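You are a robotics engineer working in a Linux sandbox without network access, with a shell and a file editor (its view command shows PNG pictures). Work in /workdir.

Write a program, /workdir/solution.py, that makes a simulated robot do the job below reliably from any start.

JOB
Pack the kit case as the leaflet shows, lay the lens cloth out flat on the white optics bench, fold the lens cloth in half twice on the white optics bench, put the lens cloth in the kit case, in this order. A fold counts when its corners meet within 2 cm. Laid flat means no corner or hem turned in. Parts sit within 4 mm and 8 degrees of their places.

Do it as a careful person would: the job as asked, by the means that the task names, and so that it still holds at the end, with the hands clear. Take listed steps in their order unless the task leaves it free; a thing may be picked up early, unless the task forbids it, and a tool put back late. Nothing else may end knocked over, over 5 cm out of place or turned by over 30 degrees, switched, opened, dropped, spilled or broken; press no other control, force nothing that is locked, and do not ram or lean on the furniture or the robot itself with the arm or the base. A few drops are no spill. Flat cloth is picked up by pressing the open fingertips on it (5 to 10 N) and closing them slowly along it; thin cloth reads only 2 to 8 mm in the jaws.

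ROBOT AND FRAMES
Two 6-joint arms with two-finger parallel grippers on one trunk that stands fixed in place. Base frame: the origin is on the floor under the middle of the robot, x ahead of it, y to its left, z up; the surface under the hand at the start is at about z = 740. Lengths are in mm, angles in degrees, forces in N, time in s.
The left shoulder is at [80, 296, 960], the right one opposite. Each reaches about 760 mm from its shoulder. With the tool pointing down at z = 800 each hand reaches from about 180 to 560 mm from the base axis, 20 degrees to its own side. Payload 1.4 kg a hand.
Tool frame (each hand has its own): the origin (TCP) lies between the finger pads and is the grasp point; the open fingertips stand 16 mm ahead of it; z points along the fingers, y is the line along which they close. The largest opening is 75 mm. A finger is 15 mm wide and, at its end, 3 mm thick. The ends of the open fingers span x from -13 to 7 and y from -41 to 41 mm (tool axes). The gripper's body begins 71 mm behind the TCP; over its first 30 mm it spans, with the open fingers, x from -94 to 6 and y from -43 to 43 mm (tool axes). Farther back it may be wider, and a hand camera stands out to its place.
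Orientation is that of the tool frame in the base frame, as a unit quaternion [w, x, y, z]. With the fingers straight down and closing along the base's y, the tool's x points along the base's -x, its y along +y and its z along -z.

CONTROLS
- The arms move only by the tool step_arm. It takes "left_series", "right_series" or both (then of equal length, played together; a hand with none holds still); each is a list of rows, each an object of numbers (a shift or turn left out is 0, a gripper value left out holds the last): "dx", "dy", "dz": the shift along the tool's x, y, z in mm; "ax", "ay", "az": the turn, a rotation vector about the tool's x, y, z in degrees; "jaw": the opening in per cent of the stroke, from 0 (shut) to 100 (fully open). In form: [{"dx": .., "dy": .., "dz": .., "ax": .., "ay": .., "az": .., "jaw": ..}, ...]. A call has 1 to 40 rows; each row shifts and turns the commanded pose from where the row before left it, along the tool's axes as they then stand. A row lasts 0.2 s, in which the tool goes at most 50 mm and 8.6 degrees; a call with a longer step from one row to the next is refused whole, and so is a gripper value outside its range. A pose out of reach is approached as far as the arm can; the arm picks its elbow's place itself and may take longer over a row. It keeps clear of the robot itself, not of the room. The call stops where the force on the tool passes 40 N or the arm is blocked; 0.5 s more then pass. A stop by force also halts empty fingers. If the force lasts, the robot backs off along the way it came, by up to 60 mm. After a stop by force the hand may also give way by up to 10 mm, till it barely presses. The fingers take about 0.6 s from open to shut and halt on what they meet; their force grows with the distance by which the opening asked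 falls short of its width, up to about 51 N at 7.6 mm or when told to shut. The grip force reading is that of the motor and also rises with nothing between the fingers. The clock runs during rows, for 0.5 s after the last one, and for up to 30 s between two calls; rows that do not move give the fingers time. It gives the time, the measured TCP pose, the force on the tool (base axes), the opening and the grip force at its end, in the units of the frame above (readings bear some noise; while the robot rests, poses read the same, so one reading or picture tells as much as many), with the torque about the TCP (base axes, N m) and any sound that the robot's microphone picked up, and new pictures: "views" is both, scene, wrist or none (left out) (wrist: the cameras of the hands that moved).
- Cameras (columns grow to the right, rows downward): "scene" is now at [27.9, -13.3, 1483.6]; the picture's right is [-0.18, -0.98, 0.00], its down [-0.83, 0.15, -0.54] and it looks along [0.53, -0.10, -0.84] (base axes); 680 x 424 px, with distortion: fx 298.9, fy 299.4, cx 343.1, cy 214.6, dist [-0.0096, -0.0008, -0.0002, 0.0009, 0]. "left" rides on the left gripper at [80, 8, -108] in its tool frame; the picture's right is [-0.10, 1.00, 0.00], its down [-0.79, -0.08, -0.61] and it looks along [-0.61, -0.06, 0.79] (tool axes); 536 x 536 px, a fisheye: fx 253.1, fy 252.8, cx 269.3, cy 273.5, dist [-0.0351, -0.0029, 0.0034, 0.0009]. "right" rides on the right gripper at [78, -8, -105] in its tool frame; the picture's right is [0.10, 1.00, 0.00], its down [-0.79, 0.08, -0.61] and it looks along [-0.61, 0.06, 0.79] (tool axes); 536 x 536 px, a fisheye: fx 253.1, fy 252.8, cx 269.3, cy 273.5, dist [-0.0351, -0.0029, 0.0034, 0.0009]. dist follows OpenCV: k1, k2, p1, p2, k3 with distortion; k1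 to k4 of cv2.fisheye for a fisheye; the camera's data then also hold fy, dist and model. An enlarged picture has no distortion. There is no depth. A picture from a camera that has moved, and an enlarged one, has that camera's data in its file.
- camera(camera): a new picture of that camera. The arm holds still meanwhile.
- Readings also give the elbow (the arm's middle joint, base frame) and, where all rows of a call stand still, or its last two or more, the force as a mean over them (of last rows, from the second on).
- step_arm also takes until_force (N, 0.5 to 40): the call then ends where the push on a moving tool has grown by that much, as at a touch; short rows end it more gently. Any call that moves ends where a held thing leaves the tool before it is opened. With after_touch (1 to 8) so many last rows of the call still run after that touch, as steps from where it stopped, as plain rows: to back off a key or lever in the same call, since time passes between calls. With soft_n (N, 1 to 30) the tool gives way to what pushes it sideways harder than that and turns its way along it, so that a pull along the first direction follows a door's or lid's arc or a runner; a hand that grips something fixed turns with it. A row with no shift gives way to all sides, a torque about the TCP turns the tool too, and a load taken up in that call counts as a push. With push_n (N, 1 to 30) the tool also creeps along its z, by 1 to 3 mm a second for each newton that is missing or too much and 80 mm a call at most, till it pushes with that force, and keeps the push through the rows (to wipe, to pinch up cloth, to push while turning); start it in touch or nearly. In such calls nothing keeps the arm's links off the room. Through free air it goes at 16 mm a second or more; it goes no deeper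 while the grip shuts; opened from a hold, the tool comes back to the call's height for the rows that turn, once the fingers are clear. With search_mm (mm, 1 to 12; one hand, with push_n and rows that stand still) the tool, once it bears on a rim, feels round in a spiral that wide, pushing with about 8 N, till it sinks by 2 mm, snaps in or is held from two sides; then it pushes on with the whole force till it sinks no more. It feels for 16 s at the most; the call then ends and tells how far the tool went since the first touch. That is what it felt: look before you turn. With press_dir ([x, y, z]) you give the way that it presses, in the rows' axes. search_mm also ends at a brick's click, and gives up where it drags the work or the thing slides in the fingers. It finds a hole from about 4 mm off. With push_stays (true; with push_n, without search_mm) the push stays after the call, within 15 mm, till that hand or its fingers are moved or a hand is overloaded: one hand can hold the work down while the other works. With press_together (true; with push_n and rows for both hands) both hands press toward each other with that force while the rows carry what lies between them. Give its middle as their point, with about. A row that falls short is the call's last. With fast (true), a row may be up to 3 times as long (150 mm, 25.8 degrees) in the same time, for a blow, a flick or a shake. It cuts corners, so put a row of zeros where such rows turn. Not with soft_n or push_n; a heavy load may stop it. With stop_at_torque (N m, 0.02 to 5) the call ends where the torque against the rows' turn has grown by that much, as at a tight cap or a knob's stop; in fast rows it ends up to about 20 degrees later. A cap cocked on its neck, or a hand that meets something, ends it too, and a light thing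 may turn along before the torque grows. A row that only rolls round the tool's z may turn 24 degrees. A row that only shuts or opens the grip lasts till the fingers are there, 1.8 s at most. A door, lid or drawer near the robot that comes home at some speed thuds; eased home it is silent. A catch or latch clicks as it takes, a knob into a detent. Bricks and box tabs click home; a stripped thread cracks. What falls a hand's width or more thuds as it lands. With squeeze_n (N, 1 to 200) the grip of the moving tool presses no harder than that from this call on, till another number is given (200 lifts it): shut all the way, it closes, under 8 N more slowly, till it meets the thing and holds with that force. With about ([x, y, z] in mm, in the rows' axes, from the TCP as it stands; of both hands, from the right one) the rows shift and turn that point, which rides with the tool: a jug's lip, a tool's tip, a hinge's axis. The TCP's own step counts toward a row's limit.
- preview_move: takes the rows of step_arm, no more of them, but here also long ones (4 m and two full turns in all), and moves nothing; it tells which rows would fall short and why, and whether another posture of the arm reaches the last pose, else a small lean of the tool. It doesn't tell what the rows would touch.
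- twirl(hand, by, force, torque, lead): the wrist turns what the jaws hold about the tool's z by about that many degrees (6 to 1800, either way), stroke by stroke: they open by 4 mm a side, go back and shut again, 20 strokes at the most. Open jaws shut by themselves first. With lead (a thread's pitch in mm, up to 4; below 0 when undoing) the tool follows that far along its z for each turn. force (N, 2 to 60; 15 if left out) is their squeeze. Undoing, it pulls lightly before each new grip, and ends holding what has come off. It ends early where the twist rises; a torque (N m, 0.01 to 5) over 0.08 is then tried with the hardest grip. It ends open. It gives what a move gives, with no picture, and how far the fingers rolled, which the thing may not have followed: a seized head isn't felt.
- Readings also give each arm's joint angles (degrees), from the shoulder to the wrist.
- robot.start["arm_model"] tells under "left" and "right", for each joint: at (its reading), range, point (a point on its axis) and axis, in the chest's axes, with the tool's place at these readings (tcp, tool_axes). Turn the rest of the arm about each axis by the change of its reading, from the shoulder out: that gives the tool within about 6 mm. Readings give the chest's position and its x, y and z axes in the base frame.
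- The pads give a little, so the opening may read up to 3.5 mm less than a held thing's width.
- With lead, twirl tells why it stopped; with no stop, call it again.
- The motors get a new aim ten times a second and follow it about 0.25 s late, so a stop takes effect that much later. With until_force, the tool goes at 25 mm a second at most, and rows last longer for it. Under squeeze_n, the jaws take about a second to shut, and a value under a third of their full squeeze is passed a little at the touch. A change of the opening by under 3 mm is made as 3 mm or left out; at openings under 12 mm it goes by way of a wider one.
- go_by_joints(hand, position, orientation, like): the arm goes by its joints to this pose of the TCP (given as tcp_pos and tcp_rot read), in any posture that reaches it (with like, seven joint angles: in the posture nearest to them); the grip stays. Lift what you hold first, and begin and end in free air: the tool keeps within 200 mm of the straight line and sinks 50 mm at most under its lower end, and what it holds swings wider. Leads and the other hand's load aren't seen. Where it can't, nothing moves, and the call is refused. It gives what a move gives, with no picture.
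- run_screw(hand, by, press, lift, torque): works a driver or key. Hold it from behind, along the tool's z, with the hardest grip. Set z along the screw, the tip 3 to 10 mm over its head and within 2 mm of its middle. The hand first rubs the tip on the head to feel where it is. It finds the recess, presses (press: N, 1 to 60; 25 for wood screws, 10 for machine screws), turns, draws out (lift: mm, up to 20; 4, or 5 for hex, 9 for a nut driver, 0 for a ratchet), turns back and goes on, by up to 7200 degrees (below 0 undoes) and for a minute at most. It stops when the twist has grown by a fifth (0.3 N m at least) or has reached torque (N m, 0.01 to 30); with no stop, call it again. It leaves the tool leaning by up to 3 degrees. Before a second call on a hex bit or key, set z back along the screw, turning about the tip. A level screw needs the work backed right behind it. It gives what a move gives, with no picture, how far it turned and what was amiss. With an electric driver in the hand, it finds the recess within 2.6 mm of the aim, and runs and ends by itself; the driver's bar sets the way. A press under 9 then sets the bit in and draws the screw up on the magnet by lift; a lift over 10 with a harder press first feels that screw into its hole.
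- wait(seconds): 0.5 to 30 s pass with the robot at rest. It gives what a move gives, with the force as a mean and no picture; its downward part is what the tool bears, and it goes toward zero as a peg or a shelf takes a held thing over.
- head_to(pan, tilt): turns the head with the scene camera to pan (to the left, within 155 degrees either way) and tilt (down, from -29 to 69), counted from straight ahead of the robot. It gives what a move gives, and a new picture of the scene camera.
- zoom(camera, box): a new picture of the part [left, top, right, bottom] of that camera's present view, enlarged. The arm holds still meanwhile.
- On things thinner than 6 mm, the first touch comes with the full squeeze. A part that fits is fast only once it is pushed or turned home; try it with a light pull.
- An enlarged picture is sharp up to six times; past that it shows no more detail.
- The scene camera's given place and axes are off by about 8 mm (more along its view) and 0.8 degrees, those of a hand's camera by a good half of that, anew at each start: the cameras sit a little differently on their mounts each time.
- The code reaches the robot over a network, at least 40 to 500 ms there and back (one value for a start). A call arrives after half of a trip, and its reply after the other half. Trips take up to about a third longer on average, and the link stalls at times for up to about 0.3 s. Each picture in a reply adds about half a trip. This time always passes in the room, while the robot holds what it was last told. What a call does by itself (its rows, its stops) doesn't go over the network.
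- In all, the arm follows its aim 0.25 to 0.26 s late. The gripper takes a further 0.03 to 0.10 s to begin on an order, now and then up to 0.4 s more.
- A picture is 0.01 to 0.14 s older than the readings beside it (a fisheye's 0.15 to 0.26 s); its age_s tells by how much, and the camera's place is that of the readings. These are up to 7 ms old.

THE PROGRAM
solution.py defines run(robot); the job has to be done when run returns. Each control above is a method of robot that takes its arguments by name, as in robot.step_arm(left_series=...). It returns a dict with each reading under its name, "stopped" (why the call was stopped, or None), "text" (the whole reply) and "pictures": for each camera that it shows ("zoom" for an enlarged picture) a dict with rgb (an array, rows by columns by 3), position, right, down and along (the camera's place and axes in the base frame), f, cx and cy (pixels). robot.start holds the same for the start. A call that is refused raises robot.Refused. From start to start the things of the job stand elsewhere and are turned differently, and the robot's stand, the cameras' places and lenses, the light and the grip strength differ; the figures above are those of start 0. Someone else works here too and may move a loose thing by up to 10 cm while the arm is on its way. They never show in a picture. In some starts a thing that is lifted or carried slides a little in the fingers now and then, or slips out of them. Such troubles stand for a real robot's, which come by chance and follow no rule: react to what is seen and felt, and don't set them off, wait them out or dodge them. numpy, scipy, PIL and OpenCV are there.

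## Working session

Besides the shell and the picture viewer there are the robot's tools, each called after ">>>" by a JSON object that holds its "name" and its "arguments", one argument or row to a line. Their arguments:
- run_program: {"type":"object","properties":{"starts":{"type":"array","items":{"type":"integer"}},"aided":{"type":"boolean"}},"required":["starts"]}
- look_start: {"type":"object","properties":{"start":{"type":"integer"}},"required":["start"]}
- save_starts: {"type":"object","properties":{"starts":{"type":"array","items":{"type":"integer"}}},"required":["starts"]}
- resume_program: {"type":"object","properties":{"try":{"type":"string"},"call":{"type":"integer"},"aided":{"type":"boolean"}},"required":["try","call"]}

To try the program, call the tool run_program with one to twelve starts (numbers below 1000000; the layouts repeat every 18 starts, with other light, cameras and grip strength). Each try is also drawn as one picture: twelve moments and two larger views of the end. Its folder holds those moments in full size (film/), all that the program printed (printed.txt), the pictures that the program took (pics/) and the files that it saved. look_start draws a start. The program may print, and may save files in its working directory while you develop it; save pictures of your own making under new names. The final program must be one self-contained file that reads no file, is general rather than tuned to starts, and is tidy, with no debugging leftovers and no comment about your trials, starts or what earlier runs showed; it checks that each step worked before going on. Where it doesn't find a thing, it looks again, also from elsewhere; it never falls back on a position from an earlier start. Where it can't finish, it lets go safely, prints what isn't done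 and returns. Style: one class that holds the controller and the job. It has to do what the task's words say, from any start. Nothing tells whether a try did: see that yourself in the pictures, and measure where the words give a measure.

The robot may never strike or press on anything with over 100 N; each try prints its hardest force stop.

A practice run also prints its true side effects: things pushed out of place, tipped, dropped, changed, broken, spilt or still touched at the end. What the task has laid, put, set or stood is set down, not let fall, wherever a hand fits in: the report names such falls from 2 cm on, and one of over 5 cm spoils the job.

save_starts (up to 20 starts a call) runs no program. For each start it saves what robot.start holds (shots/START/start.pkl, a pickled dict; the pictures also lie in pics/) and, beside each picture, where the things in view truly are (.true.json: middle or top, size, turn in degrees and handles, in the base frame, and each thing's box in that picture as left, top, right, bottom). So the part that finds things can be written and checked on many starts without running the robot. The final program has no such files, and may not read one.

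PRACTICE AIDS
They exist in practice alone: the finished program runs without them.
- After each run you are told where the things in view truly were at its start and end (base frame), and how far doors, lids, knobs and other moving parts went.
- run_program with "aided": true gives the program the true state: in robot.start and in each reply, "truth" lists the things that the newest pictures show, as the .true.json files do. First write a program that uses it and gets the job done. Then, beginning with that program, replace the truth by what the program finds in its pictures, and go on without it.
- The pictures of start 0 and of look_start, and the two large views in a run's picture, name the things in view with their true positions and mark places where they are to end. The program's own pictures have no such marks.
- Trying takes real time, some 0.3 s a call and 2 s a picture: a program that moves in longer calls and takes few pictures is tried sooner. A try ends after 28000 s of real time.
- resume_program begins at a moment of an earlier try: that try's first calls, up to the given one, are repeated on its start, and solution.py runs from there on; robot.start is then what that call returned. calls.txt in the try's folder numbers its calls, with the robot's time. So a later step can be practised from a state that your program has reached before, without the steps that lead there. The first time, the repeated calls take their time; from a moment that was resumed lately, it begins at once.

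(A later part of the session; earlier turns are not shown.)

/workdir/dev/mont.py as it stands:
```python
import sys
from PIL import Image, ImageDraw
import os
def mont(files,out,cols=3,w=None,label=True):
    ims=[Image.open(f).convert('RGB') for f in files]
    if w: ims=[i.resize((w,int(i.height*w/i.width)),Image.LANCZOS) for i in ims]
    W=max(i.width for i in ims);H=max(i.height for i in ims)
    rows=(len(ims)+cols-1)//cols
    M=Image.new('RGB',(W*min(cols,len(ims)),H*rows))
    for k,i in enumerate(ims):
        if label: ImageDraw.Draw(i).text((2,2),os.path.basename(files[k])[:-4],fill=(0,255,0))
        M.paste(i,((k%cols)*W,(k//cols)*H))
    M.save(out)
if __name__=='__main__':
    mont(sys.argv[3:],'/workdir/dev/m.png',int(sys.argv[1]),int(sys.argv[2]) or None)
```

```bash
cd /workdir; cat exp/dev.py; cat exp/e36.py; cat dev/mk.sh dev/vv.sh
```

```text
import pickle, time, traceback
np.set_printoptions(precision=1, suppress=True, linewidth=200)
_LOG = open('out.txt', 'w')
def say(*a):
    _LOG.write(' '.join(('%.2f' % x if isinstance(x, float) else str(x)) for x in a) + '\n'); _LOG.flush()
TN = {'case': 'kit case', 'camera': 'vision camera', 'lens': 'camera lens', 'dust cap': 'dust cap', 'lens cap': 'lens cap'}
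class Dev(KitPacker):
    def __init__(s, robot):
        s.log = []; s.T = {}; s.npic = 0; s.t0 = time.time()
        s.note('start', {}, robot.start)
        if 'scene' not in robot.start.get('pictures', {}): robot.start.setdefault('pictures', {})['scene'] = {}
        super().__init__(robot)
    def note(s, name, args, r):
        for t in r.get('truth') or []:
            if 'centre' in t or 'bench' in t['name']: s.T[t['name']] = t
        s.log.append(dict(name=name, args=args, r=r))
    def state(s): return pickle.dumps({k: v for k, v in s.__dict__.items() if k not in ('robot', 'log', 'reply', 'scene')} | {'scene': {k: v for k, v in s.scene.items() if k not in ('hsv', 'shades', 'rgb')}})
    def call(s, control, **a):
        s.log[-1]['state'] = s.state()
        r = super().call(control, **a); s.note(control, a, r)
        n = len(s.log) - 1
        if control == 'step_arm':
            for h in SIDE:
                if h + '_series' in a:
                    p = s.pose(h); z = p[:3, 2]
                    say(n, 't%.0f/%.0f' % (r['t'], time.time() - s.t0), h[0], p[:3, 3], 'yaw %.0f tilt %.0f' % (heading(p[:3, 1]) - 90, np.degrees(np.arccos(-z[2]))), 'F', np.array(r[h + '_contact_force']).round().astype(int), 'op %.1f' % r[h + '_opening'],
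                        ' '.join('%s=%s' % (k[:5], v) for k, v in a.items() if 'series' not in k and k not in ('press_dir', 'views')), 'REACH' * any('out of reach' in k for k in r), (r['stopped'] or '')[:60], r.get('heard', ''))
        else: say(n, control, a)
        return r
    def errors(s, names):
        return {n: (apply(s.pose(n), UP * HEIGHT[n] / 2) - s.T[TN[n]]['centre']).round(1).tolist() for n in names if n in s.things and TN[n] in s.T}
    def observe(s, view, names=None, starts=0):
        h = view['camera']; a = s.pose(h) if h in SIDE else None
        o = super().observe(view, names, starts)
        say('    obs', h[0], ' '.join('%s%d' % (k.replace('dust cap', 'Y').replace('lens cap', 'R')[:3], 100 * v) for k, v in o.items()), np.r_[gap(a, s.pose(h))] if h in SIDE else '')
        return o
    def resume(s, run, n):
        L = pickle.load(open('/workdir/runs/%s/log.pkl' % run, 'rb')); st = pickle.loads(L[n]['state']); st.pop('t0'); st.pop('npic')
        s.log = [dict(name='pad', r={})] * n + s.log
        s.__dict__.update(st); s.scene['rgb'] = np.zeros((424, 680, 3), np.uint8)
    def save(s):
        s.log[-1]['state'] = s.state(); pickle.dump(s.log, open('log.pkl', 'wb'))
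def run(robot):
    k = Dev(robot)
    try: main(k)
    except Exception: say(traceback.format_exc()); print('EXC')
    finally: k.save()
def _cl(s, tag='', at=None, half=230):
    at = np.array([420, 60, 740.]) if at is None else np.array(at, float)
    v = s.close_up(at + box((-half, half), (-half, half), (0,))); t = s.T['lens cloth']; s.npic += 1
    im = v['rgb'][..., ::-1].copy(); cv2.putText(im, '%d %s' % (len(s.log) - 1, tag), (5, 22), 0, .8, (255, 0, 0), 2); cv2.imwrite('c%02d.png' % s.npic, im)
    c = np.array(t['own_corners']) + (s.place('case') - s.T['kit case']['centre']) * [1, 1, 0]
    say('CLOTH', len(s.log) - 1, tag, c.round().astype(int).tolist(), t['lies_open'], t['top_z'], 'sides', length(c - np.roll(c, -1, 0)).round(), {k: v for k, v in t.items() if k not in ('name', 'centre', 'corners', 'top_z', 'own_corners', 'lies_open', 'box')} or '')
    return c
Dev.cl = _cl
def _w(s, hand, tag='', half=65):
    c = s.project(s.view(s.robot.start, hand) if 0 else s.picture(hand), s.tip(hand)).astype(int).tolist() if 0 else [265 if hand == 'left' else 273, 265]
    v = s.view(s.call('zoom', camera=hand, box=[c[0] - half, c[1] - half, c[0] + half, c[1] + half]), hand, 'zoom'); s.npic += 1
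    im = cv2.resize(v['rgb'][..., ::-1], (680, 680))[128:552].copy(); cv2.putText(im, '%d %s' % (len(s.log) - 1, tag), (5, 42), 0, 1.2, (255, 0, 0), 2); cv2.imwrite('c%02d.png' % s.npic, im)
Dev.w = _w
def _wf(s, v, tag=''):
    im = cv2.resize(v['rgb'][..., ::-1], (680, 680))[20:444].copy(); s.npic += 1; cv2.putText(im, '%d %s' % (len(s.log) - 1, tag), (5, 42), 0, 1.2, (255, 120, 0), 2); cv2.imwrite('c%02d.png' % s.npic, im)
Dev.wf = _wf
def _top(s, tag, at, half=170):
    c = s.cl(tag, at, half); v = s.view(s.log[-1]['r'], 'scene', 'zoom'); sc = 212 / half
    P = grid(at[0] - (np.arange(424) - 212) / sc, at[1] - (np.arange(680) - 340) / sc, 744); u = s.project(v, P).astype(np.float32)
    im = cv2.remap(v['rgb'][..., ::-1].copy(), u[..., 0], u[..., 1], cv2.INTER_CUBIC)
    for i, p in enumerate(c): cv2.circle(im, (int(340 - (p[1] - at[1]) * sc), int(212 - (p[0] - at[0]) * sc)), 3, [(255, 0, 0), (0, 255, 0), (255, 255, 0), (255, 0, 255)][i], -1)
    cv2.putText(im, '%d %s' % (len(s.log) - 1, tag), (5, 22), 0, .8, (255, 0, 0), 2); cv2.imwrite('c%02d.png' % s.npic, im); return c
Dev.top = _top
def variant(*options):
    n = int(open('/tmp/variant').read()); open('/tmp/variant', 'w').write(str(n + 1)); say('NOTE variant', options[n]); return options[n]
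def _look(s, hands=tuple(SIDE)):
    v = KitPacker.look_at_cloth(s, hands); t = s.T.get('lens cloth'); P = s.hem(v)[0]; s.npic += 1
    at = (P.min(0) + P.max(0)) / 2; sc = min(424 / (np.ptp(P[:, 0]) + 50), 680 / (np.ptp(P[:, 1]) + 50))
    u = s.project(v, grid(at[0] - (np.arange(424) - 212) / sc, at[1] - (np.arange(680) - 340) / sc, 742)).astype(np.float32)
    im = cv2.remap(v['rgb'][..., ::-1].copy(), u[..., 0], u[..., 1], cv2.INTER_CUBIC); px = lambda p: (int(340 - (p[1] - at[1]) * sc), int(212 - (p[0] - at[0]) * sc))
    for c in s.corners(v): cv2.line(im, px(c.tip + 4 * toward(c.out)), px(c.tip + 14 * toward(c.out)), (0, 0, 0), 2); cv2.putText(im, '%.0f' % c.flaw, px(c.tip + 18 * toward(c.out)), 0, .7, (0, 0, 0), 2)
    note = ''
    if t:
        c = np.array(t['own_corners']) + (s.place('case') - s.T['kit case']['centre']) * [1, 1, 0]
        for i, p in enumerate(c): cv2.circle(im, px(p), 5, [(255, 0, 0), (0, 255, 0), (255, 255, 0), (255, 0, 255)][i], -1)
        note = 'open %.2f sides %s z %s' % (t['lies_open'], length(c - np.roll(c, -1, 0)).round().astype(int), (c[:, 2] - 740).astype(int))
    sh = s.sheet(v) if len(hands) == 2 else None
    if sh: m = s.measure(v, sh); note += ' seen %s %.0f %s' % (m[0].round().astype(int), m[1], np.round([c.flaw for c in sh]).astype(int))
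    say('CLOTH', len(s.log) - 1, note, 'x %.0f..%.0f' % (P[:, 0].min(), P[:, 0].max()))
    cv2.putText(im, '%d' % (len(s.log) - 1), (50, 26), 0, 1, (255, 0, 0), 2); cv2.imwrite('c%02d.png' % s.npic, im); return v
Dev.look_at_cloth = _look
def _pinch(s, grasps, *a):
    KitPacker.pinch(s, grasps, *a)
    say('NOTE pinch', len(s.log) - 1, *['%s %s yaw %.0f tilt %.0f op %.1f' % (h[0], s.tip(h).round().astype(int), s.yaw(h), np.degrees(np.arccos(-s.pose(h)[2, 2])), s.opening(h)) for h in grasps])
Dev.pinch = _pinch
def _auto(s):
    """resume: finds the run and call by the robot's time and pose"""
    import glob, os
    r0 = s.robot.start
    for run in open('/tmp/resume_from').read().split():
        L = pickle.load(open('/workdir/runs/%s/log.pkl' % run, 'rb'))
        n = [i for i, e in enumerate(L) if 'state' in e and abs(e['r'].get('t', -9) - r0['t']) < 0.3 and e['r'].get('left_tcp_pos', r0['left_tcp_pos']) == r0['left_tcp_pos']]
        if n: return s.resume(run, n[-1])
def _snap(s, tag=''):
    if s.scene['rgb'].max() == 0 or abs(heading(s.scene['along'])) > 20: s.face([450, 60, 740])
    v = s.view(s.call('zoom', camera='scene', box=[150, 60, 590, 334]), 'scene', 'zoom'); s.npic += 1; t = s.T['lens cloth']
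    im = v['rgb'][..., ::-1].copy(); cv2.putText(im, '%d %s' % (len(s.log) - 1, tag), (50, 26), 0, 1, (255, 0, 0), 2); cv2.imwrite('c%02d.png' % s.npic, im)
    say('CLOTH', len(s.log) - 1, tag, (np.array(t['own_corners']) + (s.place('case') - s.T['kit case']['centre']) * [1, 1, 0]).round().astype(int).tolist())
Dev.snap = _snap
def film(*names):
    for name in names:
        def f(s, *a, _f=getattr(Dev, name), _n=name, **k):
            r = _f(s, *a, **k); keep = s.reply; s.snap(_n); s.reply = keep; return r
        setattr(Dev, name, f)
def print(*a): say('SETBACK' if a[0] == 'Setback:' else 'NOTE', *a)
_cf = Dev.count_folds
def _cf2(s, v, sh): r = _cf(s, v, sh); say('NOTE folds', r); return r
Dev.count_folds = _cf2
def limit(n):
    def call(s, control, _c=Dev.call, **a):
        if len(s.log) > n: raise SystemError('enough')
        return _c(s, control, **a)
    Dev.call = call
def stepwise(parts=(0,4,8,20)):
    def play(s, steps, openings, _p=Dev.play, **o):
        if 'squeeze_n' not in o: return _p(s, steps, openings, **o)
        for a,b in zip(parts,parts[1:]):
            for h in steps: s.w(h,'row%d'%a,60)
            r=_p(s,{h:v[a:b] for h,v in steps.items()},openings[a:b],**o)
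        for h in steps: s.w(h,'op%.1f'%r[h+'_opening'],60)
        return r
    Dev.play=play
def flat_run(k, *cases, calls=75):
    run, n, *rest = variant(*cases); k.resume('065_start%d' % run if isinstance(run, int) else run, n); limit(n + calls)
    for d in rest: globals().update(d)
    k.put_cloth_away()
def main(k): flat_run(k,(25,160),(2,133))
#!/bin/bash
cd /workdir; echo 0 > /tmp/variant; if [ $# = 0 ]; then cat src/[0-9]*.py > solution.py; else cat src/[0-9]*.py exp/dev.py "$@" > solution.py; fi; python3 -m py_compile solution.py; python3 -m pyflakes solution.py 2>/dev/null | grep -v redefin | head
#!/bin/bash
# vv.sh N cols width: montage + notes of the newest N runs
cd /workdir; rm -f dev/m.png; fs=""; for d in $(ls -d runs/* | tail -$1); do echo $d; grep -E "${4:-CLOTH|Error|SETB|REACH|stopped|File|NOTE}" $d/out.txt | cut -c1-150; fs="$fs $(ls $d/c[0-9]*.png 2>/dev/null)"; done; python3 dev/mont.py ${2:-4} ${3:-400} $fs 2>/dev/null
```

```bash
cd /workdir; cat src/50_see_cloth.py src/70_spread.py src/90_run.py src/20_motion.py
```

```text
    # ------------------------------------------------------------------ seeing the cloth

    def hem(self, view):
        """The cloth's outline as points 2 mm apart, anticlockwise, and which of them border on something bright."""
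        mask = cv2.morphologyEx(coloured(view, "cloth").astype(np.uint8), cv2.MORPH_CLOSE, disc(2))
        rims = [rim[:, 0] for rim in cv2.findContours(mask, cv2.RETR_EXTERNAL, cv2.CHAIN_APPROX_NONE)[0]]
        rims = [rim for rim in rims if len(rim) > 60 and length(self.on_level(view, rim.mean(0)) - [450, 0, BENCH]) < 750]
        if not rims:
            raise Setback("the cloth is not in sight")
        pixels = ndimage.gaussian_filter1d(max(rims, key=cv2.contourArea).astype(float), 0.8, 0, mode="wrap")
        points = self.on_level(view, pixels, BENCH + 2)
        run = np.cumsum(length(points - np.roll(points, 1, 0)))
        points = np.transpose([np.interp(np.arange(0, run[-1], 2.0), run, axis, period=run[-1]) for axis in points.T])
        outward = np.cross(unit(np.roll(points, -2, 0) - np.roll(points, 2, 0)), UP)
        beside = self.project(view, points + 4 * outward)
        return points, in_picture(view, beside) & ~sample(coloured(view, "lens"), beside, 0)

    def corners(self, view):
        """The pointed places of the cloth's outline: tip, heading outward, and how unlike a true corner each is."""
        points, free = self.hem(view)
        ahead, behind = ([np.roll(points, side * step, 0) for step in (3, 8, 13, 30)] for side in (-1, 1))
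        first, second = unit(ahead[2] - ahead[0]), unit(behind[2] - behind[0])
        angle = np.degrees(np.arctan2(np.cross(first, second)[:, 2], (first * second).sum(1))) % 360
        jut = np.cross(points - behind[0], unit(ahead[0] - behind[0]))[:, 2]
        jut += np.cross(points - behind[1], unit(ahead[1] - behind[1]))[:, 2]
        found = []
        for i in np.flatnonzero((jut == ndimage.maximum_filter1d(jut, 11, mode="wrap")) & (jut > 7) & free):
            bent = sum(abs(np.cross(way[i], spot[i] - side[0][i])[2])
                       for way, side in ((first, ahead), (second, behind)) for spot in (points, side[1]))
            apex = crossing(ahead[2][i], ahead[3][i] - ahead[2][i], behind[2][i], behind[3][i] - behind[2][i])
            tip, reach = (apex, 3) if length(apex - points[i]) < 12 else (points[i], 2)
            out = heading(unit(tip - ahead[reach][i]) + unit(tip - behind[reach][i]))
            found.append(Corner(tip, out, abs(angle[i] - 88) / 15 + bent / 3))
        return found

    def sight(self, view, corners, radius):
        """These corners as a new picture shows them; those that it does not show stay as they are."""
        seen = self.corners(view)
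        def mismatch(old, new):
            return length(new.tip - old.tip) / radius + abs(wrap(new.out - old.out)) / 45 + new.flaw / 6
        return [min(seen + [old], key=lambda new: 1.7 if new is old else mismatch(old, new)) for old in corners]

    def look_at_cloth(self, hands=tuple(SIDE)):
        """An enlarged picture of the whole cloth, taken with these hands out of the way."""
        self.park(hands)
        for aside in (80, 400, -300):
            self.face([450, aside, BENCH])
            try:
                points = self.hem(self.scene)[0]
            except Setback:
                continue
            return self.close_up((points[:, None] + box((-30, 30), (-30, 30), (0,))).reshape(-1, 3))
        raise Setback("the cloth is not in sight")

    def sheet(self, view):
        """The four-sided figure that fits the cloth's outline. A corner's flaw is how far the cloth falls short of it."""
        points = self.hem(view)[0]
        outs = wrap(cv2.minAreaRect(points[:, :2].astype(np.float32))[2], 90) + np.array([45, 135, -135, -45])
        ends = [np.argmax(points @ toward(out)) for out in outs]
        sides = [np.array_split(stretch(points, first, last), 8) for first, last in zip(ends, np.roll(ends, -1))]
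        tips = [crossing(*line_through(np.concatenate(sides[i - 1][4:7])), *line_through(np.concatenate(sides[i][1:4])))
                for i in range(4)]
        return Sheet(*(Corner(tip, out, length(points - tip).min()) for tip, out in zip(tips, outs)))

    @staticmethod
    def axis(sheet):
        """The heading from a sheet's near side to its far side, to judge by all four sides."""
        far_left, near_left, near_right, far_right = (corner.tip for corner in sheet)
        ahead, left = far_left + far_right - near_left - near_right, far_left + near_left - far_right - near_right
        return heading(ahead + np.cross(left, UP))

    def measure(self, view, sheet):
        """The lengths of a sheet's left, near, right and far side, and how far the hem strays from them."""
        points = self.hem(view)[0]
        tips = np.array([corner.tip for corner in sheet])
        sides = np.roll(tips, -1, 0) - tips
        inside = np.cross(unit(sides), points[:, None] - tips)[..., 2].min(1)
        return length(sides), np.abs(inside[length(points[:, None] - tips).min(1) > 40]).max(initial=0)

    def count_folds(self, view, sheet):
        """How often the cloth is neatly folded, to judge by its outline: 0 if it is spread, None if it is in disorder."""
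        sides, stray = self.measure(view, sheet)
        whole, half = np.abs(sides - CLOTH - 3) < 11, np.abs(sides - CLOTH / 2 - 4) < 16
        if whole.all() and stray < 8:
            return 0
        if any(half[i::2].all() and whole[1 - i::2].all() for i in (0, 1)) and stray < 12:
            return 1
        return 2 if half.all() and stray < 15 else None

    def near_hems(self, view):
        """Pairs of a left and a right corner with a straight edge between them that faces the robot, the best first."""
        points, options = self.hem(view)[0], []
        if cv2.contourArea(points[:, :2].astype(np.float32)) < 0.57 * CLOTH ** 2:
            return []
        for left, right in itertools.permutations(self.corners(view), 2):
            edge = right.tip - left.tip
            between = stretch(points, *(np.argmin(length(points - corner.tip)) for corner in (left, right)))
            bent, skew = np.abs(np.cross(unit(edge), between - left.tip)[:, 2]).max(), abs(wrap(heading(edge) + 90))
            if 190 < length(edge) < CLOTH + 30 and skew < 50 and bent < 30:
                options.append((left.flaw + right.flaw + abs(length(edge) - CLOTH) / 8 + bent / 4 + skew / 15, left, right))
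        return [option[1:] for option in sorted(options, key=lambda option: option[0])]

    # ------------------------------------------------------------------ spreading the cloth

    def case_side(self):
        return apply(self.pose("case"), SHAPES["case"][0])[:, 1].max()

    def work_place(self):
        """Where the middle of the spread cloth's near hem belongs, with room from the leaflet and the case."""
        y = max(self.case_side() + CLOTH / 2 + 45, 100)
        foot = apply(self.leaflet, grid([0], np.arange(-210, 211, 10), 0)[0])
        back = foot[np.abs(foot[:, 1] - y) < CLOTH / 2 + 20, 0].min(initial=800)
        return np.array([min(max(self.front_edge + 32, 282), max(back - CLOTH - 12, self.front_edge + 12)), y, BENCH])

    def take_any(self, hands, corners):
        """One of these hands pinches the first of these corners that it can get at. Gives that hand, or None."""
        for corner, order in itertools.product(corners, range(len(hands))):
            hand = sorted(hands, key=lambda hand: -SIDE[hand] * (corner.tip[1] + 60))[order]
            spot = corner.tip - 30 * toward(corner.out)
            grasp = self.choose_pinch(hand, spot, corner.out, (0, 25, -25, 50, -50, 80, -80))
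            if grasp:
                self.pinch({hand: grasp}, 14)
                return hand
        return None

    def trail(self, hand, yaw):
        """Lets the cloth hang from a hand, then draws it out on the bench toward that hand's side."""
        side, x, tip = SIDE[hand], max(self.front_edge + 125, 390), self.tip(hand)
        start = max(self.case_side() + 80, -200) if hand == "left" else 330
        way = [np.array([x, start + side * run, BENCH + z]) for run, z in ((70, 425), (0, 415), (120, 295), (290, 125), (420, 60))]
        self.lift([hand], 50)
        self.lead({hand: [(point, yaw) for point in [at_height((tip + way[0]) / 2, BENCH + 300)] + way[:2]]}, pace=36, rest=2)
        self.lead({hand: [(point, yaw) for point in way[2:]]})

    def take_two_tips(self, view):
        """One hand trails the cloth by a tip, so that it lies like a kite; the other takes a side tip of the kite."""
        points = self.hem(view)[0]
        middle = points.mean(0)
        def promise(corner):
            jut = corner.tip - middle
            return length(jut) + 0.8 * jut @ toward(-28) - 2.5 * corner.flaw + self.random.normal(0, 6 * self.lays)
        blunt = [Corner(point, heading(point - middle), 0) for point in points[::20]]
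        holder = self.take_any(SIDE, sorted(self.corners(view), key=promise)[::-1] + sorted(blunt, key=promise)[::-1])
        if holder is None:
            raise Setback("no hand can get at the cloth")
        for yaw, farthest in ((0, 320), (-60, 345), (30, 420)):
            self.trail(holder, yaw * SIDE[holder])
            view, held = self.look_at_cloth([OTHER[holder]]), self.tip(holder)
            tips = [corner for corner in self.corners(view) if 150 + 10 * corner.flaw < length(corner.tip - held) < farthest]
            tips.sort(key=lambda corner: corner.flaw + abs(length(corner.tip - held) - 250) / 20)
            if self.take_any([OTHER[holder]], tips):
                return
        raise Setback("no second tip of the cloth was found")

    def take_near_hem(self, hems, inset=13):
        """Both hands pinch the first of these hems that they can get at, just inside of its corners."""
        for left, right in hems:
            across, apart = heading(left.tip - right.tip), length(left.tip - right.tip)
            def plan(hand, corners):
                spot = corners[0].tip - inset * SIDE[hand] * toward(across) + 23 * toward(across - 90)
                return self.choose_pinch(hand, spot, across + 90, (0, 12, -12, 24, -24, 36, -36, 50, -50),
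                                         (90 * SIDE[hand],), least_tilt=self.tilt_apart(apart - 2 * inset))
            if plan("left", [left]) and plan("right", [right]):
                self.pinch_by_sight({"left": [left], "right": [right]}, plan)
                return True
        return False

    def lay(self):
        """Hangs the cloth taut between the hands and lays it out, away from the robot.

        Drawn up over the bench's edge, its lower hem cannot tuck under. It keeps sharp bends,
        so it is let go while it still slants down from the fingers.
        """
        (near, y, _), edge = self.work_place(), self.front_edge
        inward = {hand: toward(self.yaw(hand)) @ (self.tip(OTHER[hand]) - self.tip(hand)) > 0 for hand in SIDE}
        def apart():
            return length(self.tip("left") - self.tip("right"))
        def both(*way):
            return {hand: [(np.array([x, y + side * width / 2, BENCH + z]), -side * yaw * inward[hand]) for x, z, yaw in way]
                    for hand, side in SIDE.items()}
        width = max(apart() - 8, 240)
        self.lift(SIDE, 50)
        self.lead(both((near + 70, 170, 70), (near + 50, 315, 80)))
        while apart() > width - 10 and width < 400:
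            width += 22
            self.lead(both((near + 50, 315, 80)), pace=12, rest=1)
        width = apart() + 5
        self.lead(both((max(edge - 35, 190), 305, 80), (max(edge - 35, 190), 215, 80)), pace=22)
        self.lead(both((edge + 150, 150, 80), (near + 255, 42, 70)), pace=18)
        self.open_and_rise(SIDE)
        self.lays += 1

    def spread(self, view, _):
        if not self.take_near_hem(self.near_hems(view)):
            self.take_two_tips(view)
        self.lay()

    def smooth(self, corner):
        """Unrolls a curled corner with shut fingertips and presses it down."""
        for hand in sorted(SIDE, key=lambda hand: -SIDE[hand] * corner.tip[1]):
            for yaw in corner.out + np.array([90, -90, 0, 180]):
                way = [self.upright(hand, at_height(corner.tip - back * toward(corner.out), BENCH + z), yaw)
                       for back, z in ((50, 100), (50, 25), (46, 5), (24, 5), (16, 10), (8, 9), (6, 1))]
                if all(pose is not None for pose in way):
                    self.travel({hand: way[:2]}, jaw=0)
                    self.go(hand, *way[2:], pace=5, relative=True)
                    self.press({hand: way[-1]}, TIP, [5, 5, 0])
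                    self.rise([hand], BENCH + 70, pace=15)
                    return self.park([hand])

    # ------------------------------------------------------------------ the job

    def free_hands(self):
        """Sets down what the hands hold and lifts them clear. The part at work has to be found anew."""
        name = self.at_work
        hand = self.things.get(name, [None])[0]
        if hand in SIDE and self.opening(hand) > WIDTH[name] - 9:
            self.rise([hand], BENCH + 100, pace=8)
            self.set_down(hand, name, frame(self.free_spot(name)))
        self.things.pop(name, None)
        holders = [hand for hand in SIDE if name is None and self.holds_cloth(hand)]
        if holders:
            self.drop_off(holders)
        for hand in SIDE:
            if self.place(hand)[2] < BENCH + 120:
                self.grip([hand], 52, 52)
                self.rise([hand], BENCH + 130, pace=15)

    def succeeds(self, *steps):
        try:
            for step in steps:
                step()
        except (Setback, self.robot.Refused) as setback:
            print("Setback:", setback)
            return False
        return True

    def do_job(self):
        steps = [("finding the things", self.survey)]
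        steps += [("packing the " + name, functools.partial(self.pack, name)) for name in PARTS]
        steps += [("spreading, folding and stowing the cloth", self.put_cloth_away)]
        while steps and any(self.succeeds(self.free_hands, steps[0][1]) for _ in range(8)):
            self.at_work = None
            print("Done:", steps.pop(0)[0])
        if steps:
            any(self.succeeds(self.free_hands, functools.partial(self.park, SIDE)) for _ in range(3))
            print("Not done:", "; ".join(title for title, _ in steps))


def run(robot):
    KitPacker(robot).do_job()

    # ------------------------------------------------------------------ motion

    def command_for(self, hand, target):
        """The pose to ask of an arm so that its tool truly gets to the target."""
        pose = target
        for _ in range(4):
            posture = joints(hand, pose)
            pose = chain(hand, posture)[0] @ inverse(self.true_pose(hand, posture, self.mean)) @ target
        return pose

    def leeway(self, hand, target):
        return slack(hand, self.command_for(hand, target))

    def first_in_reach(self, hand, poses, margin):
        return next((pose for pose in poses if slack(hand, pose) > -19 and self.leeway(hand, pose) > margin), None)

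    def leaning(self, hand, pose, margin=0):
        """The pose, leant about the fingertips away from the shoulder as far as the reach needs."""
        tip = apply(pose, TIP)
        across = toward(heading(tip - SHOULDER * [1, SIDE[hand], 1]) - 90)
        leant = (frame(tip, turn(lean * across) @ pose[:3, :3]) @ frame(-TIP) for lean in range(0, 91, 3))
        reached = self.first_in_reach(hand, leant, margin)
        return pose if reached is None else reached

    def clearance(self, points, ignore=()):
        """The least distance from these points to the leaflet and to the things on the bench."""
        sheet = self.leaflet @ frame(axes=turn([0, np.degrees(np.arcsin(LEAFLET_SLOPE[0])), 0]))
        gaps = [outside_box(apply(inverse(sheet), points), (-4, -216, -100), (200, 216, 304))]
        for name in set(self.things) - set(ignore):
            local = apply(inverse(self.pose(name)), points)
            if name == "case":
                hollow = outside_box(local - TRAY, (-103, -103, -200), (103, 103, 900))
                gaps.append(np.maximum(outside_box(local, *SHAPES[name][0][[0, -1]]), -hollow))
            else:
                gaps.append(outside_box(np.c_[length(local[:, :2]), local[:, 2]], (-19, -9), (19, HEIGHT[name])))
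        return np.min(gaps)

    def over_tray(self, points, margin=0):
        return np.abs(apply(inverse(self.pose("case")), points) - TRAY)[..., :2].max() < 107 + margin

    def ground(self, point):
        """The place under a point on the bench or on the tray's floor."""
        return at_height(point, BENCH + TRAY[2] * self.over_tray(point))

    def hand_points(self, hand, opening):
        """Points all over a hand, in its tool frame."""
        fingers = [(FINGER_END + [0, opening / 2, 0]) * [1, side, 1] for side in (1, -1)]
        return np.concatenate([filled(piece) for piece in fingers + self.hand_bulk(hand, opening)])

    def move(self, paths, pace=40, relative=False, **options):
        """Leads hands through lists of true poses.

        With relative, each arm keeps its present lag behind its command, so that small steps come true.
        """
        ways = {}
        for hand, path in paths.items():
            lag, twist = gap(self.read_pose(hand), self.aim[hand]) if relative else np.zeros((2, 3))
            commands = [self.command_for(hand, self.leaning(hand, pose)) for pose in path]
            ways[hand] = [frame(c[:3, 3] + lag, turn(twist) @ c[:3, :3]) for c in commands]
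        return self.follow(ways, pace, **options)

    def follow(self, commands, pace, jaw=None, rest=0, **options):
        """Goes through lists of commanded poses; pace is the longest row, jaw the opening in mm."""
        ways = {hand: [self.aim[hand], *way] for hand, way in commands.items()}
        legs = np.array([[length(np.array(gap(a, b))) for a, b in zip(way, way[1:])] for way in ways.values()])
        counts = np.ceil((legs / [pace, 8]).max((0, 2)) + 1e-6).astype(int)
        steps = {hand: [blend(a, b, (i + 1) / n) for a, b, n in zip(way, way[1:], counts) for i in range(n)]
                 + way[-1:] * rest for hand, way in ways.items()}
        for first in range(0, counts.sum() + rest, 40):
            batch = {hand: poses[first:first + 40] for hand, poses in steps.items()}
            reply = self.play(batch, [] if jaw is None else [jaw], **options)
            if reply["stopped"]:
                break
        return reply

    def play(self, steps, openings, **options):
        """Sends one call's rows and keeps track of the commanded poses."""
        series = {}
        for hand, poses in steps.items():
            poses.insert(0, self.aim[hand])
            changes = [inverse(a) @ b for a, b in zip(poses, poses[1:])]
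            rows = [np.r_[change[:3, 3], turn_vector(change[:3, :3])].round(4).tolist() for change in changes]
            series[hand + "_series"] = [dict(zip(("dx", "dy", "dz", "ax", "ay", "az"), row)) for row in rows]
            for row, opening in zip(series[hand + "_series"], openings):
                row["jaw"] = float(opening / 0.75)
        reply = self.call("step_arm", **series, **options)
        if any("out of reach" in key for key in reply):
            reply["stopped"] = reply["stopped"] or "out of reach"
        for hand, poses in steps.items():
            read = self.read_pose(hand)
            if "now the measured one" in (reply["stopped"] or ""):
                self.aim[hand], self.aim_known[hand] = read, False
            elif reply["stopped"] or "push_n" in options:
                nearest = min(poses, key=lambda pose: length(np.array(gap(pose, read))) @ [1, 2])
                self.aim[hand], self.aim_known[hand] = frame(read[:3, 3], nearest[:3, :3]), False
            else:
                self.aim[hand] = poses[-1]
        return reply

    def go(self, hand, *poses, **options):
        return self.move({hand: poses}, **options)

    def travel(self, paths, **options):
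        """A move that ends in free air, where the readings tell what the arms have been commanded."""
        reply = self.move(paths, **options)
        if reply["stopped"]:
            raise Setback("the move was stopped: " + reply["stopped"])
        for hand in paths:
            if not self.aim_known[hand]:
                self.aim[hand], self.aim_known[hand] = self.read_pose(hand), True
        return reply

    def loaded(self, hand, command, point, force):
        """The command under which the soft arm stays in a pose while it exerts a force at a point of its tool."""
        posture = joints(hand, command)
        _, pivots, axes = chain(hand, posture)
        return chain(hand, posture + np.cross(axes, apply(command, point) - pivots) @ force / STIFFNESS)[0]

    def press(self, poses, point, forces, **options):
        """Hands press straight down with one force after the other; point is where, in the tool frame."""
        steps = {hand: [self.loaded(hand, self.command_for(hand, pose), point, -force * UP) for force in forces]
                 for hand, pose in poses.items()}
        return self.follow(steps, 10, **options)

    def grip(self, hands, *openings, **options):
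        rows = [{"jaw": opening / 0.75} for opening in openings]
        return self.call("step_arm", **{hand + "_series": rows for hand in hands}, **options)

    def rise(self, hands, height, **options):
        """Lifts hands straight up, to this height of the TCP at the least."""
        return self.travel({hand: [shifted(self.pose(hand), UP * max(0, height - self.place(hand)[2]))]
                            for hand in hands}, **options)

    def park(self, hands, **options):
        """Takes hands out of the scene camera's sight."""
        spots = {hand: frame([250, 520 * SIDE[hand], 980], tool_axes(30 * SIDE[hand])) for hand in hands}
        paths = {hand: [shifted(self.pose(hand), UP * max(0, 870 - self.place(hand)[2])), spot]
                 for hand, spot in spots.items() if length(spot[:3, 3] - self.place(hand)) > 50}
        if paths:
            self.travel(paths, pace=48, **options)
```

```bash
cd /workdir; cat dev/f1.py; python3 dev/f1.py 065_0:247 065_2:146 065_12:174 065_16:177 065_17:218 065_25:173 068_25:176 2>&1 | cut -c1-220; cat dev/lib.py | head -40; cat dev/pick.py dev/ed.py; python3 -c "import mujoco" 2>&1 | tail -1; python3 -c "import numba" 2>&1 | tail -1
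```

```text
exec(open('/workdir/dev/lib.py').read())
for a in sys.argv[1:]:
    r,n=a.split(':'); n=int(n); l=L(r.replace('_','_start'))
    W=[i for i in range(n-14,n) if l[i].get('args',{}).get('views')=='wrist']; w=W[-1]
    p=max(i for i in range(n) if 'squeeze_n' in l[i].get('args',{}))
    k,vs=at(l,w); C=lambda i:np.array(truth(l,i,'lens cloth')['own_corners']); k1,v1=at(l,W[-2]); k0,v0=at(l,W[-4]); kp,_=at(l,p); kq,_=at(l,p-1)
    ah=heading(k.tip('left')-k.tip('right'))-90
    for j,(h,s) in enumerate(SIDE.items()):
        j=[v['camera'] for v in vs].index(h); R=np.array([toward(ah),s*toward(ah+90),UP]); c0=C(W[-4]); top=np.argmin(length(c0-kp.tip(h))); c=C(w); bot=[i for i in np.argsort(length(c-k.tip(h))) if i!=top][0]; e=C(n)
        f=lambda v:'%3d %3d %3d'%tuple((R@v).round()); er=lambda k,v,c:min((x.tip-c for x in k.corners(v)),key=length)*[1,1,0]
        e0,e1,e2=er(k0,v0[j],c0[top]),er(k1,v1[j],C(W[-2])[bot]),er(k,vs[j],c[bot])
        print('%-7s'%a[4:],h[0],'op%.1f'%k.opening(h),'err',f(e0)[:7],'|',f(e1)[:7],'|',f(e2)[:7],' pre',f(c0[top]+e0-kq.tip(h))[:7],'shut',f(c0[top]+e0-kp.tip(h))[:7],' tab',f(c[top]+e2-k.tip(h)),' botmove',f(c[bot]-C(W[-2])[bot])[:7],f(e[bot]-c[bot])[:7],' bot',f(c[bot]+e2-k.tip(h))[:7],'z%d'%(k.tip(h)[2]-740),' land',f(e[top]+e2-at_height(k.tip(h),740)))
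0:247   l op2.0 err  -9   1 |   4  -4 |  -2  -7  pre   5  14 shut -18  13  tab   1   0   1  botmove   5   0  11   7  bot  13   8 z13  land  14   7  11
0:247   r op2.0 err  -1   9 |  -2   9 |  -2   9  pre   3  15 shut -16  15  tab  -1  20   9  botmove   1   0   2  -7  bot  16  13 z18  land  19   7   9
2:146   l op1.7 err   4   2 |   1   9 |   2  11  pre  -5  14 shut -12  10  tab  10  19  -4  botmove  18  -5   2   0  bot  37  12 z12  land  32  15   8
2:146   r op2.0 err   6 -13 |  12 -10 |  11 -10  pre  -5  14 shut -18  17  tab   3  14   8  botmove  13   2   0  -1  bot  26  24 z11  land  30  14   9
12:174  l op1.7 err   5   2 | -154  1 |   1 -28  pre  -1  14 shut -14   8  tab -13 -24  -3  botmove   2   0   0  -1  bot  11 -31 z9  land   0 -25   8
12:174  r op1.0 err   9   0 |  12  -5 |  13  -6  pre  -1  15 shut -24  18  tab  -1   9  -3  botmove   4   0  -1   1  bot  14  11 z22  land   6   9   9
16:177  l op1.6 err  13  -5 |  14  -5 |  12  -2  pre  -6  15 shut -16  12  tab  -2  12   1  botmove  -3   1  -1  -1  bot  11  16 z10  land  17   9   6
16:177  r op1.8 err  16  10 |  19  13 |  20  14  pre  -8  15 shut -22  18  tab   4  17   7  botmove  25   0  10  -5  bot  40  12 z11  land  42  16   6
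17:218  l op1.8 err  27 -14 |  21  -5 |  21  -7  pre  -2  15 shut -14  16  tab  -2  16   4  botmove  -4   2   7   5  bot  13  11 z7  land  16  24   8
17:218  r op1.4 err  16  19 |  18  22 |  17  24  pre  -5  15 shut -18  14  tab   1   8   8  botmove  22  -4   2  -1  bot  40  10 z13  land  43   5   1
25:173  l op2.3 err  -6   4 |  -8   1 |  -1   2  pre  -8  13 shut -20  14  tab   8  11  -3  botmove   3   0   1   1  bot  27  14 z11  land  29  11  17
25:173  r op1.6 err -12  -4 |  -7   1 |  -7   2  pre  -7  14 shut -21  16  tab   2  12  10  botmove   4  -2  -1   0  bot  14  19 z16  land  24  15   4
25:176  l op1.8 err  -6   4 |  -9   0 |  -9   1  pre  -7  16 shut -17  16  tab   0  10   2  botmove   0   0   0   0  bot  29  29 z39  land  45  16   1
25:176  r op1.6 err -11  -3 |  -5  -3 |  -5  -5  pre  -7  16 shut -21  18  tab   4  11   8  botmove   0   0   2   0  bot  33   8 z40  land  36  13   3
import glob, pickle, os, time, sys
os.environ['OMP_NUM_THREADS']=os.environ['OPENBLAS_NUM_THREADS']='1'
_src=''.join(open(f).read() for f in sorted(glob.glob('/workdir/src/[0-9]*.py')))
open('/tmp/_sol.py','w').write(_src)
exec(compile(_src,'/tmp/_sol.py','exec'))
np.set_printoptions(precision=1,suppress=True,linewidth=170)
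TN={'case':'kit case','camera':'vision camera','lens':'camera lens','dust cap':'dust cap','lens cap':'lens cap'}
def load(d):
    log=pickle.load(open(d+'/log.pkl','rb')); T={}
    for n,r in log:
        for t in r.get('truth') or []:
            if 'centre' in t or 'bench' in t['name']: T.setdefault(t['name'],t)
    return log,T
class Fake:
    Refused=ValueError
    def __init__(s,start): s.start=start; s.next=None
    def any(s): return s.next
def feed(k,r): k.robot.next=r; k.call('any')
def overlay(k,view,names=None,z=2):
    names=names or list(k.things)+list(SIDE)
    im=cv2.resize(view['rgb'],None,fx=z,fy=z,interpolation=cv2.INTER_CUBIC)
    o,P,_,_=k.outline(view,names,k.mean)
    for i,n in enumerate(names):
        for u in k.project(view,apply(k.pose(n),P[o==i])): cv2.circle(im,(int(((u[0]+.5)*z-.5)*16),int(((u[1]+.5)*z-.5)*16)),14,(0,255,0),-1,cv2.LINE_AA,4)
    return im
def show(ims,cols=3,out='/workdir/dev/m.png'):
    H=max(i.shape[0] for i in ims);W=max(i.shape[1] for i in ims); cols=min(cols,len(ims))
    M=np.zeros((H*((len(ims)+cols-1)//cols),W*cols,3),np.uint8)
    for j,i in enumerate(ims): M[j//cols*H:,j%cols*W:][:i.shape[0],:i.shape[1]]=i if i.ndim==3 else i[...,None]
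    cv2.imwrite(out,M[...,::-1])
def whisk(k,view,names=None,z=2,gain=8,reach=4):
    names=names or list(k.things)+list(SIDE)
    im=cv2.resize(view['rgb'],None,fx=z,fy=z,interpolation=cv2.INTER_CUBIC)
    o,P,D,K=k.outline(view,names,k.mean); px=lambda u:tuple(int(((c+.5)*z-.5)*16) for c in u)
    for i,n in enumerate(names):
        if not (o==i).any(): continue
        u=k.project(view,apply(k.pose(n),P[o==i])); nn=unit(k.project(view,apply(k.pose(n),P[o==i]+.1*D[o==i]))-u)[:,::-1]*[1,-1]
        off,ok=k.find_edges(view,u,nn,K[o==i],np.full(len(u),float(reach)))
        for a,b,c,d in zip(u,nn,off,ok):
            if d: cv2.line(im,px(a),px(a+b*c*gain),(0,255,0),1,cv2.LINE_AA,4)
import sys,glob,re,cv2,numpy as np
# pick.py width cols run_start:n,n,n ...  (pictures by call number)
w=int(sys.argv[1]); cols=int(sys.argv[2]); T=[]
for a in sys.argv[3:]:
    r,ns=a.split(':'); d='/workdir/runs/'+r.replace('_','_start'); fs=sorted(glob.glob(d+'/c[0-9]*.png'),key=lambda f:int(re.findall(r'c(\d+)\.png',f)[0])); ls=[l for l in open(d+'/out.txt') if l.startswith('CLOTH')]
    for n in ns.split(','):
        i=[j for j,l in enumerate(ls) if l.split()[1]==n][0]; im=cv2.imread(fs[i]); im=im[:,100:580] if 'seen' in ls[i] and float(ls[i].split()[3])>.6 and 0 else im
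        im=cv2.resize(im,(w,w*424//680),interpolation=cv2.INTER_AREA); cv2.putText(im,'s'+r.split('_')[1],(2,im.shape[0]-5),0,.6,(0,0,255),2); T.append(im)
        if len(sys.argv[0]) and w%2: print(r,ls[i].strip()[6:130])
while len(T)%cols: T.append(T[-1]*0)
cv2.imwrite('/workdir/dev/m.png',np.vstack([np.hstack(T[i:i+cols]) for i in range(0,len(T),cols)]))
def sub(f,*pairs):
    p='/workdir/src/'+f if not f.startswith('/') else f; s=open(p).read()
    for a,b in zip(pairs[::2],pairs[1::2]):
        assert s.count(a)==1,(s.count(a),a[:80]); s=s.replace(a,b)
    open(p,'w').write(s)
def meth(f,name,new):
    """replace a whole def (method or function) by new text"""
    import re
    p='/workdir/src/'+f if not f.startswith('/') else f; s=open(p).read()
    m=re.search(r'^( *)(@staticmethod\n *)?def %s\('%name,s,re.M); ind=m.group(1)
    e=re.compile(r'\n\n+(?= {0,%d}\S)'%len(ind)).search(s,m.end())
    end=e.start() if e else len(s.rstrip('\n'))
    s=s[:m.start()]+new.strip('\n')+s[end:] if new.strip() else s[:m.start()]+s[e.end() if e else len(s):]
    open(p,'w').write(s)
import glob
def S(*pairs):
    """replace unique text in whichever src file has it"""
    for a,b in zip(pairs[::2],pairs[1::2]):
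        fs=[f for f in glob.glob('/workdir/src/[0-9]*.py') if a in open(f).read()]; assert len(fs)==1,(fs,a[:80]); sub(fs[0],a,b)
def M(name,new):
    fs=[f for f in glob.glob('/workdir/src/[0-9]*.py') if 'def %s('%name in open(f).read()]; assert len(fs)==1,(fs,name); meth(fs[0],name,new)
ModuleNotFoundError: No module named 'numba'
```

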